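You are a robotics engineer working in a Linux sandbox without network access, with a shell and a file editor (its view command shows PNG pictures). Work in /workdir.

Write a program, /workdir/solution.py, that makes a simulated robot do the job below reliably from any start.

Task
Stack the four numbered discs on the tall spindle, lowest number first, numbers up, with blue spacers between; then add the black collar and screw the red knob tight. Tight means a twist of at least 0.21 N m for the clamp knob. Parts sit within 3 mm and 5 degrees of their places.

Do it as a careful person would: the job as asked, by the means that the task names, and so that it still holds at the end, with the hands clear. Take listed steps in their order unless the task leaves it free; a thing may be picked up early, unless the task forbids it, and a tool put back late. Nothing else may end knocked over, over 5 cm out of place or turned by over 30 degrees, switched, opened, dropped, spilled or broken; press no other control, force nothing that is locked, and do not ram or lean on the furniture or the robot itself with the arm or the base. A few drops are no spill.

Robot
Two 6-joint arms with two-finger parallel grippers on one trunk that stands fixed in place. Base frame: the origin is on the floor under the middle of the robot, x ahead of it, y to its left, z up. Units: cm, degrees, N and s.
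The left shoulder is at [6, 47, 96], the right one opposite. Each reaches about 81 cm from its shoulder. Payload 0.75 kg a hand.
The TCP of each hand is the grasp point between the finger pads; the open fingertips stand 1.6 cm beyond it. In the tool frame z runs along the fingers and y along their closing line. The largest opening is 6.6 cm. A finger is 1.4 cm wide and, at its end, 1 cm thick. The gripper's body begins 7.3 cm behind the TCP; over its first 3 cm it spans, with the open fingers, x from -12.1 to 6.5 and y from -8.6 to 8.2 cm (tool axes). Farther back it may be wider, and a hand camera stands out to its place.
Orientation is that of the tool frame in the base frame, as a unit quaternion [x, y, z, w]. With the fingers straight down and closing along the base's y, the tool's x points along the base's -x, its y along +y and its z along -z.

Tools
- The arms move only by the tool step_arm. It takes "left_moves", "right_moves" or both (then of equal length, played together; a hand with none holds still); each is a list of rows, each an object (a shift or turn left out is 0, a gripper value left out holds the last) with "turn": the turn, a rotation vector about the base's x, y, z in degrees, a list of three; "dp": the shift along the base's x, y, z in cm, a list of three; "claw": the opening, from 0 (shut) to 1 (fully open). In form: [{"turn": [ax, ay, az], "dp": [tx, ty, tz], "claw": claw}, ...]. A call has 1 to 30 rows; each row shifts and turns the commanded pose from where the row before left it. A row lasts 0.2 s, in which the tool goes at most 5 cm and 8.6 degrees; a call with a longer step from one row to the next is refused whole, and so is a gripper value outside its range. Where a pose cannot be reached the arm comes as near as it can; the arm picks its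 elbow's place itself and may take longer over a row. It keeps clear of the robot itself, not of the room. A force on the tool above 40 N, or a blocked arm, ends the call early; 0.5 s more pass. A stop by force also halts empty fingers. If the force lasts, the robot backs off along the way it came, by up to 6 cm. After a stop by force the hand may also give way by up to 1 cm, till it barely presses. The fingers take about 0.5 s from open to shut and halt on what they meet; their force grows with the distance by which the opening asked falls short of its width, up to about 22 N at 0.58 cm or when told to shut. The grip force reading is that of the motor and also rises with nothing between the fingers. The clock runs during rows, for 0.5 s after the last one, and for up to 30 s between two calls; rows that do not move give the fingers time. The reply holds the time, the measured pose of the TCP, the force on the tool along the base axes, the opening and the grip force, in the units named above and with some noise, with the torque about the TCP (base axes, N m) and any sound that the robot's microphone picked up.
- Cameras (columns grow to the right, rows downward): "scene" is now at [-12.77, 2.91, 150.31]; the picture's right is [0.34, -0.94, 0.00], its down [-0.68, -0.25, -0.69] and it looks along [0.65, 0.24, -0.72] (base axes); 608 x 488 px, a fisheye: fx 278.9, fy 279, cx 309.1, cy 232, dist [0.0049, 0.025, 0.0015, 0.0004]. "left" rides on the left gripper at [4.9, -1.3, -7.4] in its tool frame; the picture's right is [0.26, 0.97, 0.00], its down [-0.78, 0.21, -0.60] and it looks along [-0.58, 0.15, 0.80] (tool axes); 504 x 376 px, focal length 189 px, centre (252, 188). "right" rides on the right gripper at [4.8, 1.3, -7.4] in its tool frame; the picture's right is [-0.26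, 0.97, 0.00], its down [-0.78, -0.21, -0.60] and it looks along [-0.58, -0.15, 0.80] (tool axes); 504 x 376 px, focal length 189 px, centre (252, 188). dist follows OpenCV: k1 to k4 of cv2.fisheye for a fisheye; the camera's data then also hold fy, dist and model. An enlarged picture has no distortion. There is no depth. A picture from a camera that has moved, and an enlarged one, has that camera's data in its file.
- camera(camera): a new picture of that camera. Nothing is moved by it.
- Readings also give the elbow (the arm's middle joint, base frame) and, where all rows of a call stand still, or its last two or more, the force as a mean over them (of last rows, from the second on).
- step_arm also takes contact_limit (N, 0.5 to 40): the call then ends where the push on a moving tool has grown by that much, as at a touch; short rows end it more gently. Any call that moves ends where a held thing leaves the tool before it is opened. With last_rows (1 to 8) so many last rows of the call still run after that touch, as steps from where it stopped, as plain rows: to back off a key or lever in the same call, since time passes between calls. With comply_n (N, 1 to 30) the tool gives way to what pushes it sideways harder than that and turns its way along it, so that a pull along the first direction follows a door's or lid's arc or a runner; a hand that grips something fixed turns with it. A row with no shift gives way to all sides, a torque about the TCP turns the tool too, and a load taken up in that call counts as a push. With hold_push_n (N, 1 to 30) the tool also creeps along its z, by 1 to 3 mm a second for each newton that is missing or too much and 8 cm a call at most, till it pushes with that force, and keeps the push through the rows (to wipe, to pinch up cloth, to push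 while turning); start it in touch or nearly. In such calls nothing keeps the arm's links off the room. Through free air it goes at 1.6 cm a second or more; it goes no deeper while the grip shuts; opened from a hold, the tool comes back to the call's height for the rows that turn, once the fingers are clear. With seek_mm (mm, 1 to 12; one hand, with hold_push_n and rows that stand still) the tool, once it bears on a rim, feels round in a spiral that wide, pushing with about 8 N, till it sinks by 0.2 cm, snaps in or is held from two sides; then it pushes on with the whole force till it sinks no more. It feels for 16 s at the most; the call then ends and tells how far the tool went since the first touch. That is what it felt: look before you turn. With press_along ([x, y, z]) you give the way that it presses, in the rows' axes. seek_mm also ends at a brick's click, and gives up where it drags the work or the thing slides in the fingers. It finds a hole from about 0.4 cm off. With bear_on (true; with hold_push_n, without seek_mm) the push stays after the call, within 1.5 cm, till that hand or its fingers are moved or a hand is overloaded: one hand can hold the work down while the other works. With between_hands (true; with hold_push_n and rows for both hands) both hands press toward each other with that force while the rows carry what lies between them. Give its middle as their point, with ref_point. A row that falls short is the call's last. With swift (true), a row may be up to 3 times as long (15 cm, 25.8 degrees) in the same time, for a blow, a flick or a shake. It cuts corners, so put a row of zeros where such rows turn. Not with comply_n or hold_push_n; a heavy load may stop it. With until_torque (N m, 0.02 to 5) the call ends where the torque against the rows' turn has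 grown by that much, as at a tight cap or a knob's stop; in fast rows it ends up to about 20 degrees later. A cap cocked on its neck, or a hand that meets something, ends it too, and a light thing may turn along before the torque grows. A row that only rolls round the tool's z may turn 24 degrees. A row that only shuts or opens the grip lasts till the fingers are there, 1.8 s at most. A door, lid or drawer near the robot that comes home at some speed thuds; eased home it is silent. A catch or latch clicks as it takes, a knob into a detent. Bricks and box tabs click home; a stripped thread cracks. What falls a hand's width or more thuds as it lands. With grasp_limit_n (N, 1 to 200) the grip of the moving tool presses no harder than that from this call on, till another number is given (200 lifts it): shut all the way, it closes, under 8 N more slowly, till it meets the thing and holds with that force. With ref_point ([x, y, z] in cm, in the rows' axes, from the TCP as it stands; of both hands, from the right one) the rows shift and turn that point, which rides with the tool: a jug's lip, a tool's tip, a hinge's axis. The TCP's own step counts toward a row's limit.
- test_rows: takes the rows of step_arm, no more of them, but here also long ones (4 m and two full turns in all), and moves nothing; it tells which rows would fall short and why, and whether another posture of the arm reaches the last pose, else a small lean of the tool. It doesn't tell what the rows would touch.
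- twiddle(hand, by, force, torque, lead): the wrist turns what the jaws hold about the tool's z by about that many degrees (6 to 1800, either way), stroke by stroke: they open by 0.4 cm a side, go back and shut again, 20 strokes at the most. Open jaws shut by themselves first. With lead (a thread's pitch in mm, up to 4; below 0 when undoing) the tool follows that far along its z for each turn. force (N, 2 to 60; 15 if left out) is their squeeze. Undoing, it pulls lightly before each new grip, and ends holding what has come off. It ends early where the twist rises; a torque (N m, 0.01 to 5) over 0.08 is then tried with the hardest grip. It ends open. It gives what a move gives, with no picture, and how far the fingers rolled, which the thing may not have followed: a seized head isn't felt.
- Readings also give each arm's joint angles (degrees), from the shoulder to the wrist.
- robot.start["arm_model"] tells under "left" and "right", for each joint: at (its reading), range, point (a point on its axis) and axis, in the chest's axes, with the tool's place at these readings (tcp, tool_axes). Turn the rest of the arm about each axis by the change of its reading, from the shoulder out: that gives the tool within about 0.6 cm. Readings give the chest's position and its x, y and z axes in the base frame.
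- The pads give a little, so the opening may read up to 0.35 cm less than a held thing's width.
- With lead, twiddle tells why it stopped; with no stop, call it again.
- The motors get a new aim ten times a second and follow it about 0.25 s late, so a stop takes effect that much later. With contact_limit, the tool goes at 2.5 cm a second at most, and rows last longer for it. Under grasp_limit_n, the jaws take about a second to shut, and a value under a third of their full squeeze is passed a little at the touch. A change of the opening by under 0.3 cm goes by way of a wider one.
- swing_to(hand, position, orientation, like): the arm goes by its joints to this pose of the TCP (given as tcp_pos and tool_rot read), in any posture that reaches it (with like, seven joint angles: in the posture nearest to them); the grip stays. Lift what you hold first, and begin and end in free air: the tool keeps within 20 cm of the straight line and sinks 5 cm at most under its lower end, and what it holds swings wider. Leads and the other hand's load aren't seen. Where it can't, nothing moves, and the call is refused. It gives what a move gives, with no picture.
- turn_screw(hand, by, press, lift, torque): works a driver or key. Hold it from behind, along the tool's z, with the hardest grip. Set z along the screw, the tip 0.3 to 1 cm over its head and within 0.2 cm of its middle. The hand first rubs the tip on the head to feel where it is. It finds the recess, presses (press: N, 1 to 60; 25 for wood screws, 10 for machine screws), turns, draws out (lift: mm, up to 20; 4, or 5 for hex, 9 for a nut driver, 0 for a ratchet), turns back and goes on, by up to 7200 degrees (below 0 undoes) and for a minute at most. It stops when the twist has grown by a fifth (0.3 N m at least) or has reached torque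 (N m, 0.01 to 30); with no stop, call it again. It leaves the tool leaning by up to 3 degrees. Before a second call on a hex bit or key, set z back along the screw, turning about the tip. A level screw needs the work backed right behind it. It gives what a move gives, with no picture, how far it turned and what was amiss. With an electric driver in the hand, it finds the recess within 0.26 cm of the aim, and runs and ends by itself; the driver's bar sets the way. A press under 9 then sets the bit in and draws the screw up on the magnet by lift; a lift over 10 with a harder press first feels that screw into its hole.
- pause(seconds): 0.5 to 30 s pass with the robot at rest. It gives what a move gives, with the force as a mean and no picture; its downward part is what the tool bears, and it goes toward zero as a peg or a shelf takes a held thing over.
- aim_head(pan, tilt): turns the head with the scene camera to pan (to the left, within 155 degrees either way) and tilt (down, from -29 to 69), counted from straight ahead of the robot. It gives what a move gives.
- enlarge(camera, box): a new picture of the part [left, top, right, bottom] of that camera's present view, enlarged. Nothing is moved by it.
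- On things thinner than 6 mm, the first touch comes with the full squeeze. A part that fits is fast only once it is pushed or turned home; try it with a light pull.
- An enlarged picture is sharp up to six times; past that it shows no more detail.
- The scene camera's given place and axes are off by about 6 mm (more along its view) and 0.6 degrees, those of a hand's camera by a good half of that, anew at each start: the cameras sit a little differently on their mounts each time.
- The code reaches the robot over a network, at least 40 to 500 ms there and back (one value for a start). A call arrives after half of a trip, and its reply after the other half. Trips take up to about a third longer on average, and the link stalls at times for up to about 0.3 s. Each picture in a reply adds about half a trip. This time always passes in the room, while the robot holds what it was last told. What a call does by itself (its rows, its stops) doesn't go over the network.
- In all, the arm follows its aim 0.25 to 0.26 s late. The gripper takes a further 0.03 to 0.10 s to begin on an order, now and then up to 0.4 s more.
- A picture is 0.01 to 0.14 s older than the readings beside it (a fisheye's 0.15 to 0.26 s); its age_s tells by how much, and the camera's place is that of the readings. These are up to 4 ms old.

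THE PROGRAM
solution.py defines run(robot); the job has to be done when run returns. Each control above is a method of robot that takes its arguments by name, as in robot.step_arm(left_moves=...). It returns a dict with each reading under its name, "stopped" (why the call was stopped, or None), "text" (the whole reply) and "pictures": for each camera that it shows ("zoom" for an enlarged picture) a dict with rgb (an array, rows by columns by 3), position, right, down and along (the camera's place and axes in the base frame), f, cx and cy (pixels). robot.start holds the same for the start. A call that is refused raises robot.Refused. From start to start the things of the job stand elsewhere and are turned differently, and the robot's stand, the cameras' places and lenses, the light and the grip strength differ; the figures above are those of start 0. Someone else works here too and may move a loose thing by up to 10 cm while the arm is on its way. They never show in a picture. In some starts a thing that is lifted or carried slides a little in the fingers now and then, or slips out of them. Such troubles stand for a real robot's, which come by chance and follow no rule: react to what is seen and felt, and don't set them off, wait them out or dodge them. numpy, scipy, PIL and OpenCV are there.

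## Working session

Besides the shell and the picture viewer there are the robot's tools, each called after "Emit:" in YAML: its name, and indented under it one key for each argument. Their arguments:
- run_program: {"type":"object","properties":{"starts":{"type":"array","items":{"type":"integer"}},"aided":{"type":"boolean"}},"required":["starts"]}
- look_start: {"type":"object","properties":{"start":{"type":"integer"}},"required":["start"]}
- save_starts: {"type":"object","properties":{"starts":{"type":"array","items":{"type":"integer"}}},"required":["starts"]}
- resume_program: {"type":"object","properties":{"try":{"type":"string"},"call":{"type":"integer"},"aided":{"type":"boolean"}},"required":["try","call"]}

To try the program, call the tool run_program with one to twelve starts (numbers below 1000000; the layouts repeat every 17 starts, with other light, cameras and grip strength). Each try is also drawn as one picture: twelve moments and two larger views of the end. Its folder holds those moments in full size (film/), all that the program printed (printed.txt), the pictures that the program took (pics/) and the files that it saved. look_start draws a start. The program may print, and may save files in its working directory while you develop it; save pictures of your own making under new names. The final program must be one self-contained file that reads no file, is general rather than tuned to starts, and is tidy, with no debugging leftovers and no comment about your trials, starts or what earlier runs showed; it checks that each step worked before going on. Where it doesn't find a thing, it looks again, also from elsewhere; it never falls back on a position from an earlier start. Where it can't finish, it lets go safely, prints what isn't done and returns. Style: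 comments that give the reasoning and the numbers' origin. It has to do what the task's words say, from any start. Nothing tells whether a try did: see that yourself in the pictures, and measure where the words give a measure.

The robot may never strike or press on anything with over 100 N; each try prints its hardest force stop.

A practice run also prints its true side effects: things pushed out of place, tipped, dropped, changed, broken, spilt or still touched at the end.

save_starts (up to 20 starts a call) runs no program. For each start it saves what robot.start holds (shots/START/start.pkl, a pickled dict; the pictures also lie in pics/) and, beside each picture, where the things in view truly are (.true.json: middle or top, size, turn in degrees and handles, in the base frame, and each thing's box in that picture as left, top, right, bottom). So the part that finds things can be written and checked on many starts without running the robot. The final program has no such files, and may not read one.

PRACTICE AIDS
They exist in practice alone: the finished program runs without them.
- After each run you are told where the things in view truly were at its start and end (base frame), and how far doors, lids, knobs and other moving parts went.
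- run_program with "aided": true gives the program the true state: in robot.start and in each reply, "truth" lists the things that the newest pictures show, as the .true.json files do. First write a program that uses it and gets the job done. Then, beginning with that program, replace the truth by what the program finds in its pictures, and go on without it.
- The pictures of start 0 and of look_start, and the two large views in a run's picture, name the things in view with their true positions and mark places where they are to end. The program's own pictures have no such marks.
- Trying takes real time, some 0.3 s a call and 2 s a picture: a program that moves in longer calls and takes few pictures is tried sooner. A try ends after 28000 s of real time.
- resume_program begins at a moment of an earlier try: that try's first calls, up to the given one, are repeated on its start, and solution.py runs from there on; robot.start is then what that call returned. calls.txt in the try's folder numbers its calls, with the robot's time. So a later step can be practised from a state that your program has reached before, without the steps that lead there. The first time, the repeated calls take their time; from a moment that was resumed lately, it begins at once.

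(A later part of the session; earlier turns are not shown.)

```bash
cd /workdir; ls; ls src runs; cat src/a_geom.py
```

```text
an1.pkl
an1.py
an2.py
base_exp.py
cal0.py
dev.py
kin.py
loc.py
mont.py
pics
runs
shots
solution.py
src
start0
t.py
tab.py
runs:
002_start1
003_start0
004_start0
005_start0
006_start0
006_start3
007_start0
007_start10
007_start11

src:
a_geom.py
b_arm.py
x1.py
import itertools

import cv2
import numpy as np
from scipy.optimize import least_squares
from scipy.spatial.transform import Rotation

X, Y, Z = np.eye(3)


class Trouble(Exception):
    """A step did not work; the text says which."""


def unit(v):
    v = np.asarray(v, float)
    return v / np.linalg.norm(v, axis=-1, keepdims=True)


def rot(degrees):
    """Matrix (or matrices) of a rotation vector."""
    return Rotation.from_rotvec(degrees, degrees=True).as_matrix()


def rotvec(R):
    return Rotation.from_matrix(R).as_rotvec(degrees=True)


def heading(degrees):
    return np.array([np.cos(np.radians(degrees)), np.sin(np.radians(degrees)), 0.0])


def frame(z, y):
    """Tool axes from the fingers' direction and the closing line."""
    z = unit(z)
    x = unit(np.cross(y, z))
    return np.column_stack([x, np.cross(z, x), z])


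def segment(a, b, n):
    """Points and tangents of a straight edge."""
    return np.linspace(a, b, n), np.tile(unit(np.subtract(b, a)), (n, 1))


def circle(centre, axis, radius, n=60):
    """Points and tangents of a circular edge, anticlockwise about its axis."""
    u = unit(np.cross(axis, [0.6, 0.7, 0.1]))
    a = np.linspace(0, 2 * np.pi, n, endpoint=False)[:, None]
    out = np.cos(a) * u + np.sin(a) * np.cross(axis, u)
    return centre + radius * out, np.cross(axis, out)


def join(*edges):
    return tuple(np.concatenate(part) for part in zip(*edges))


def sample(image, uv):
    """Picture values at any array of places; NaN outside the picture."""
    grid = np.clip(uv, -9, 9999).reshape(-1, uv.shape[-2], 2).astype(np.float32)
    out = cv2.remap(image, grid, None, cv2.INTER_LINEAR, borderMode=cv2.BORDER_CONSTANT, borderValue=(np.nan,) * 3)
    return out.reshape(uv.shape[:-1] + image.shape[2:])


class View:
    """A pinhole picture with its camera's pose (R: columns right, down, along)."""

    def __init__(self, picture):
        self.rgb = np.asarray(picture["rgb"])[..., :3].astype(np.float32)
        self.C = np.array(picture["position"], float)
        self.R = Rotation.from_matrix(np.column_stack([picture[k] for k in ("right", "down", "along")])).as_matrix()
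        self.f = picture["f"]
        self.centre = np.array([picture["cx"], picture["cy"]]) - 0.5    # pixel indices count from a pixel's middle
        # The logarithm makes contrast independent of exposure; the offset keeps the grain in black areas down.
        self.tone = np.log(cv2.GaussianBlur(self.rgb.mean(2), (0, 0), 0.8) + 20)

    def moved(self, turn, shift):
        """The same picture, its camera turned about itself and shifted."""
        other = object.__new__(View)
        other.__dict__.update(self.__dict__, R=rot(turn) @ self.R, C=self.C + shift)
        return other

    def project(self, points):
        q = (points - self.C) @ self.R
        return self.centre + self.f * q[..., :2] / np.maximum(q[..., 2:], 1e-3)

    def ray(self, uv):
        d = (np.asarray(uv, float) - self.centre) / self.f
        return unit(d @ self.R[:, :2].T + self.R[:, 2])

    def hit(self, uv, level, axis=2):
        """Where the rays through uv meet the plane with that coordinate."""
        d = self.ray(uv)
        return self.C + d * ((level - self.C[axis]) / d[..., axis:axis + 1])

    def normals(self, points, tangents):
        """Places of edge points and the unit normals there (to the tangent's right as the picture is seen)."""
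        uv = self.project(points)
        t = self.project(points + 0.01 * tangents) - uv
        return uv, t[..., ::-1] * [-1, 1] / (np.linalg.norm(t, axis=-1, keepdims=True) + 1e-9)

    def contrast(self, points, tangents, width):
        """Rise in tone across edges, over that many pixels to each side."""
        uv, n = self.normals(points, tangents)
        return np.nan_to_num(sample(self.tone, uv + width * n) - sample(self.tone, uv - width * n))

    def edges(self, points, tangents, reach, sign=0):
        """The best edge within reach (pixels) across each point: its place, its normal and whether there is one."""
        uv, n = self.normals(points, tangents)
        t = np.arange(-reach - 1.5, reach + 1.6, 0.5)
        line = uv[:, None] + t[:, None] * n[:, None]
        along = n[:, None, ::-1] * [1, -1]
        profile = sum(sample(self.tone, line + k * along) for k in (-1.5, 0, 1.5)) / 3
        slope = np.nan_to_num(profile[:, 4:] - profile[:, :-4])
        sign = np.broadcast_to(sign, len(uv))[:, None]
        slope = np.where(sign == 0, np.abs(slope), slope * sign)
        peak = (slope[:, 1:-1] >= slope[:, :-2]) & (slope[:, 1:-1] > slope[:, 2:])
        # Among clear edges the nearer one wins: strength counts by its root only.
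        merit = peak * np.sqrt(np.clip(slope[:, 1:-1], 0, None)) * np.exp(-0.7 * (t[3:-3] / reach) ** 2)
        i, row = merit.argmax(1), np.arange(len(uv))
        a, b, c = slope[row, i], slope[row, i + 1], slope[row, i + 2]
        offset = t[i + 3] + 0.25 * (a - c) / np.minimum(a - 2 * b + c, -1e-9)
        found = (merit.max(1) > 0) & (b > 0.03)
        return uv + np.where(found, offset, 0)[:, None] * n, n, found


def fit_edges(model, start, spread, reaches, noise=0.4):
    """Fit parameters so that modelled edges fall on those in the pictures.

    model(x) lists (view, points, tangents, sign, used); spread is how far each parameter may plausibly be from start.
    Returns the parameters and, for each listed curve, the share of its used points that lie on an edge.
    """
    start = np.array(start, float)
    x = start
    for reach in reaches:
        seen = []
        for view, points, tangents, sign, used in model(x):
            uv, n, found = view.edges(points, tangents, reach, sign)
            seen.append((uv, n, found & used, np.sum(np.broadcast_to(used, len(uv)))))

        def misses(x):
            return [((curve[0].project(curve[1]) - uv) * n).sum(1)[found]
                    for curve, (uv, n, found, _) in zip(model(x), seen)]

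        def residuals(x):
            r = np.concatenate(misses(x)) / max(noise, reach / 5)
            # Cauchy's loss, so that wrong edges lose their pull; the prior stays quadratic.
            return np.r_[np.sign(r) * np.sqrt(np.log1p(r * r)), (x - start) / spread]

        x = least_squares(residuals, x, x_scale=spread, max_nfev=12).x
    return x, np.array([np.sum(np.abs(m) < 2.5 * noise) / max(s[3], 1) for m, s in zip(misses(x), seen)])
```

```bash
cd /workdir; cat src/b_arm.py; cat x1.py src/x1.py 2>/dev/null; cat dev.py mont.py tab.py
```

```text
# ---------------------------------------------------------------- arms

# Link lengths, the upper arm's kink and the joint ranges are those of robot.start["arm_model"]. The ranges are drawn
# in a little, and the elbow stays 9 degrees short of straight, where the arm would lose a direction.
UPPER, KINK, FORE, HAND = 30.585, 11.23, 30.0, 20.0
LOW = np.array([-170, -98, 20, -170, -100, -170])
HIGH = np.array([170, 68, 172, 170, 121, 170])
OPEN = 6.6


def about(axis, degrees):
    """Rotation about a coordinate axis (quicker than rot)."""
    c, s = np.cos(np.radians(degrees)), np.sin(np.radians(degrees))
    return np.array([[c, 0, s], [0, 1, 0], [-s, 0, c]] if axis == "y" else [[c, -s, 0], [s, c, 0], [0, 0, 1]])


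class Link:
    """The robot, with its latest readings."""

    def __init__(self, robot):
        self.robot, self.last = robot, dict(robot.start)

    def call(self, name, **arguments):
        reply = getattr(self.robot, name)(**arguments)
        self.last.update(reply)
        return reply


class Arm:
    """One arm, commanded in the table's frame: true = turn @ read + shift, as found by its own camera."""

    def __init__(self, link, name):
        self.link, self.name, self.side = link, name, 1 if name == "left" else -1
        self.shoulder = np.array([6.0, 47.0 * self.side, 96.0])
        self.turn, self.shift = np.eye(3), np.zeros(3)
        self.mount = np.zeros(3)            # the camera's true place minus its given one, in tool axes
        self.aim = self.read()              # the commanded pose, which the robot does not report
        self.way = np.zeros(6)              # which way each joint was last driven
        self.learnt = np.zeros((2, 6))      # lag beyond the friction model, for either way
        self.load = None                    # (centre in tool axes, radius) of what is held

    def read(self):
        last = self.link.last
        return np.array(last[self.name + "_tcp_pos"]), Rotation.from_quat(last[self.name + "_tool_rot"]).as_matrix()

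    def true(self, p, R):
        return self.turn @ p + self.shift, self.turn @ R

    def pose(self):
        return self.true(*self.read())

    def width(self):
        return self.link.last[self.name + "_width"]

    def joints(self):
        """Joint angles, refined from the tool's pose, which is reported more finely than they are."""
        coarse = np.delete(self.link.last[self.name + "_joint angles"], 2)
        fine = [q for q in self.inverse(*self.read()) if np.abs(q - coarse).max() < 1.5]
        return fine[0] if fine else coarse

    def forward(self, q):
        """TCP, tool axes and elbow as the readings would give them."""
        m = -self.side
        base = about("z", m * q[0])
        elbow = self.shoulder + UPPER * (base @ about("y", q[1] + KINK))[:, 2]
        fore = base @ about("y", q[1] + q[2])
        R = fore @ about("z", m * q[3]) @ about("y", q[4]) @ about("z", m * q[5])
        return elbow + FORE * fore[:, 2] + HAND * R[:, 2], R, elbow

    def inverse(self, p, R):
        """Both wrist postures, elbow up, for a pose in the readings' frame."""
        m = -self.side
        w = p - HAND * R[:, 2] - self.shoulder
        d = np.linalg.norm(w)
        if not 5 < d < UPPER + FORE:
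            return []
        waist = np.degrees(np.arctan2(w[1], w[0]))
        lift = np.degrees(np.arccos(w[2] / d) - np.arccos((UPPER ** 2 + d * d - FORE ** 2) / (2 * UPPER * d))) - KINK
        bend = np.degrees(np.arccos((d * d - UPPER ** 2 - FORE ** 2) / (2 * UPPER * FORE))) + KINK
        M = (about("z", waist) @ about("y", lift + bend)).T @ R
        a, b, c = np.degrees([np.arctan2(M[1, 2], M[0, 2]), np.arccos(np.clip(M[2, 2], -1, 1)),
                              np.arctan2(M[2, 1], -M[2, 0])])
        return [(np.array([m * waist, lift, bend, m * a + k, s * b, m * c + k]) + 180) % 360 - 180
                for k, s in ((0, 1), (180, -1))]

    def solve(self, p, R, near=None, slack=0):
        """The posture within the joints' ranges for a true pose that is nearest to a given one, or None."""
        near = self.joints() if near is None else near
        options = [q for q in self.inverse(self.turn.T @ (p - self.shift), self.turn.T @ R)
                   if np.all(q > LOW - slack) and np.all(q < HIGH + slack)]
        return min(options, key=lambda q: np.abs(q - near).sum(), default=None)

    def lag(self, q, way):
        """Command minus angle at which each joint just moves that way (0: the middle of its dead band).

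        Measured by ramping each joint to and fro. The shoulder's and elbow's friction grows with the weight they
        bear, and nearly cancels their sag on the way down.
        """
        p, R, elbow = self.forward(q)
        reach = np.linalg.norm((p - 0.5 * HAND * R[:, 2] - self.shoulder)[:2])
        minus = np.array([-0.17, -0.45 - 0.042 * reach, -0.87, -0.15, -0.15, -0.2]) + self.learnt[0]
        plus = np.array([0.17, -0.1, 0.15, 0.2, 0.25, 0.2]) + self.learnt[1]
        return (plus + minus) / 2 + way * (plus - minus) / 2

    def learn(self, before, target):
        """Put part of what a joint missed its target by into its lag, if it did move."""
        now = self.joints()
        for j in range(6):
            if self.way[j] * (now[j] - before[j]) > 0.3:
                side = int(self.way[j] > 0)
                self.learnt[side, j] = np.clip(self.learnt[side, j] + 0.35 * (target[j] - now[j]), -0.6, 0.6)

    def play(self, rows, **options):
        """Run rows; a stop leaves the command unknown, so it is then taken to be in the dead band's middle."""
        for k in range(0, len(rows), 30):
            reply = self.link.call("step_arm", **{self.name + "_moves": rows[k:k + 30]}, **options)
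            if reply["stopped"]:
                self.forget_aim()
                return reply["stopped"]
        return None

    def forget_aim(self):
        q = self.joints()
        self.way = np.zeros(6)
        self.aim = self.forward(q + self.lag(q, self.way))[:2]

    def row(self, q):
        p, R, _ = self.forward(q + self.lag(q, self.way))
        row = {"dp": (p - self.aim[0]).tolist(), "turn": rotvec(R @ self.aim[1].T).tolist()}
        self.aim = p, R
        return row

    def glide(self, p, R, step=1.0, free=True):
        """Straight to a true pose at step cm a row, each joint led by its lag. Returns why it stopped, if it did."""
        p0, R0 = self.pose()
        swing = rotvec(R @ R0.T)
        n = int(np.ceil(max(np.linalg.norm(p - p0) / step, np.linalg.norm(swing) / (2.5 * step), 1)))
        path = [self.joints()]
        for k in range(1, n + 1):
            q = self.solve(p0 + (p - p0) * k / n, rot(swing * k / n) @ R0, path[-1], slack=4)
            if q is None or np.abs(q - path[-1]).max() > 40:
                raise Trouble(f"the {self.name} arm cannot reach that far")
            path.append(q)
        rows = []
        for a, b in zip(path, path[1:]):
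            # A joint with next to nothing to do rests mid-band, where the command's scatter cannot move it.
            self.way = np.sign(b - a) * (np.abs(b - a) * n > [0.02, 0.03, 0.04, 0.06, 0.06, 0.15])
            rows.append(self.row(b))
        stopped = self.play(rows)
        if free and not stopped:
            self.learn(path[0], path[-1])
        return stopped

    def settle(self, p, R, within=0.1, tries=5):
        """Repeat a move until the readings are there; the scatter of a single one is about a millimetre."""
        for _ in range(tries):
            now, axes = self.pose()
            if np.linalg.norm(now - p) < within and np.linalg.norm(rotvec(R @ axes.T)) < 0.3 + 4 * within:
                return
            if self.glide(p, R):
                raise Trouble(f"the {self.name} hand met something")

    def swing(self, q):
        """By the joints to a posture. This command is absolute, so it also makes the aim known again."""
        self.way = np.sign(q - self.joints())
        p, R, _ = self.forward(q + self.lag(q, self.way))
        reply = self.link.call("swing_to", hand=self.name, position=p.tolist(),
                               orientation=Rotation.from_matrix(R).as_quat().tolist(), like=np.insert(q, 2, 0).tolist())
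        self.aim = p, R
        if reply["stopped"]:
            self.forget_aim()
            raise Trouble(f"the {self.name} arm was stopped on its way: {reply['stopped']}")

    def grip(self, width, **options):
        return self.play([{"claw": float(np.clip(width / OPEN, 0, 1))}, {}], **options)
import pickle
np.set_printoptions(precision=2,suppress=True,linewidth=170)
def run(robot):
    link=Link(robot); L,Rr=Arm(link,'left'),Arm(link,'right'); log=[]; out=open('log.txt','w')
    D=np.array([t['centre'] for t in robot.start['truth'] if 'disc' in t['name']]); S=np.array([D[:,0].min()+3.2,D[:,1].min()-13.85,0])
    def shot(a,tag):
        p=link.call('camera',camera=a.name)['pictures'][a.name]
        log.append((a.name,tag,p,a.read(),a.joints(),a.width()))
    def go(a,p,R,tag='pose',st=True):
        q=a.solve(np.array(p,float),R)
        if q is None: print('unreach',p,file=out); return
        try: a.swing(q)
        except robot.Refused as e: print('REF',e,file=out); return
        e=[]
        for i in range(4 if st else 0):
            e.append(np.linalg.norm(a.pose()[0]-p)); a.glide(np.array(p,float),R)
        print(a.name,np.array(p),q,np.array(e),a.pose()[0]-p,rotvec(a.pose()[1]@R.T),file=out)
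        shot(a,tag)
    def T(az,tilt,yaw):
        return rot(tilt*np.cross(-Z,heading(az)))@frame(-Z,heading(yaw+90))
    go(L,[25,45,118],T(0,0,0),st=False)
    a=Rr
    for yaw in(0,90,180,-90): go(a,S+[0,-16,98],T(0,0,yaw),'roll')
    go(a,S+[-4,-30,95],T(0,0,0),'open')
    for w in(3.3,0): a.grip(w); shot(a,'open')
    a.glide(S+[-8,-52,92],T(0,0,0)); a.glide(S+[-8,-52,84],T(0,0,0))
    for z in np.arange(83,80,-.4):
        a.glide(S+[-8,-52,z],T(0,0,0),free=False); print(z,a.pose()[0],link.last['right_contact_force'],file=out)
    shot(a,'touch'); a.glide(S+[-8,-52,95],T(0,0,0)); a.grip(6.6)
    go(a,S+[-2,-4,102],T(60,15,0)); go(a,S+[0,-10,104],T(90,30,90)); go(a,S+[0,-10,104],T(90,30,-90)); go(a,S+[5,5,104],T(60,45,90))
    go(a,S+[4,-6,101],frame(heading(125),Z)); go(a,S+[4,-6,101],frame(heading(125),-Z)); go(a,S+[0,-12,106],frame(Y,X))
    go(a,[25,-45,118],T(0,0,0),st=False)
    a=L
    for yaw in(0,90,180,-90): go(a,S+[-3,22,101],T(0,0,yaw),'roll')
    for w in(6.6,3.3,0): a.grip(w); shot(a,'open')
    a.grip(6.6)
    go(a,S+[-3,16,99],T(-90,25,-90)); go(a,S+[8,16,99],T(-90,45,-90)); go(a,S+[8,27,99],T(-90,15,-90)); go(a,S+[0,12,106],frame(-Y,-X)); go(a,S+[-3,14,104],T(-70,60,90))
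    go(a,S+[-3,6,104],frame(heading(-60),Z)); go(a,[25,45,118],T(0,0,0),st=False)
    pickle.dump((S,log),open('log.pkl','wb'))
import json,cv2,numpy as np
def load(f):
    f=f[:-4] if f.endswith('.png') else f
    p=json.load(open(f+'.json'))
    for k in ('position','right','down','along','dist'):
        if k in p: p[k]=np.array(p[k],float)
    p['rgb']=cv2.imread(f+'.png')[:,:,::-1].copy()
    return p
def proj(p,X):
    d=np.array(X)-p['position']; c=np.array([d@p['right'],d@p['down'],d@p['along']])
    return np.array([p['cx']+p['f']*c[0]/c[2],p['cy']+p['f']*c[1]/c[2]])
def ray(p,u,v):
    d=p['right']*(u-p['cx'])/p['f']+p['down']*(v-p['cy'])/p['f']+p['along']; return d/np.linalg.norm(d)
def hit(p,u,v,ax,val):
    d=ray(p,u,v); return p['position']+d*(val-p['position'][ax])/d[ax]
def crop(p,box,s):
    im=p['rgb'][box[1]:box[3],box[0]:box[2],::-1]
    return cv2.resize(im,None,fx=s,fy=s,interpolation=cv2.INTER_CUBIC)
import sys,cv2,numpy as np
def mont(files,out,cols=2,scale=1.0,label=True):
    ims=[]
    for f in files:
        im=cv2.imread(f) if isinstance(f,str) else f.copy()
        if scale!=1: im=cv2.resize(im,None,fx=scale,fy=scale,interpolation=cv2.INTER_CUBIC if scale>1 else cv2.INTER_AREA)
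        if label and isinstance(f,str): cv2.putText(im,'/'.join(f.split('/')[-3::2])[:-4],(4,14),0,0.45,(0,255,255),1)
        ims.append(im)
    h=max(i.shape[0] for i in ims); w=max(i.shape[1] for i in ims)
    rows=(len(ims)+cols-1)//cols
    M=np.zeros((rows*h,cols*w,3),np.uint8)
    for k,im in enumerate(ims):
        M[k//cols*h:k//cols*h+im.shape[0],k%cols*w:k%cols*w+im.shape[1]]=im
    cv2.imwrite(out,M)
if __name__=='__main__':
    mont(sys.argv[3:],'pics/m.png',int(sys.argv[1]),float(sys.argv[2]))
import json,pickle,glob
for s in range(17):
    d=pickle.load(open(f'shots/{s}/start.pkl','rb'))
    th={}
    for c in ['scene','left','right']:
        for t in json.load(open(f'shots/{s}/pics/000_{c}.true.json'))['things']:
            th[(t['name'],tuple(t['centre']))]=t
    print('---',s,'L',d['left_tcp_pos'],'R',d['right_tcp_pos'],'head',d['head pan, tilt'],'chest',d['chest position'], d['pictures']['scene']['position'], d['pictures']['left']['f'])
    for k in sorted(th): 
        t=th[k];print('   ',t['name'],t['centre'],t['size'],t['yaw'],t['tilt'], {a:b for a,b in t.items() if a not in('name','centre','size','yaw','tilt','box','foot_top_z')})
```

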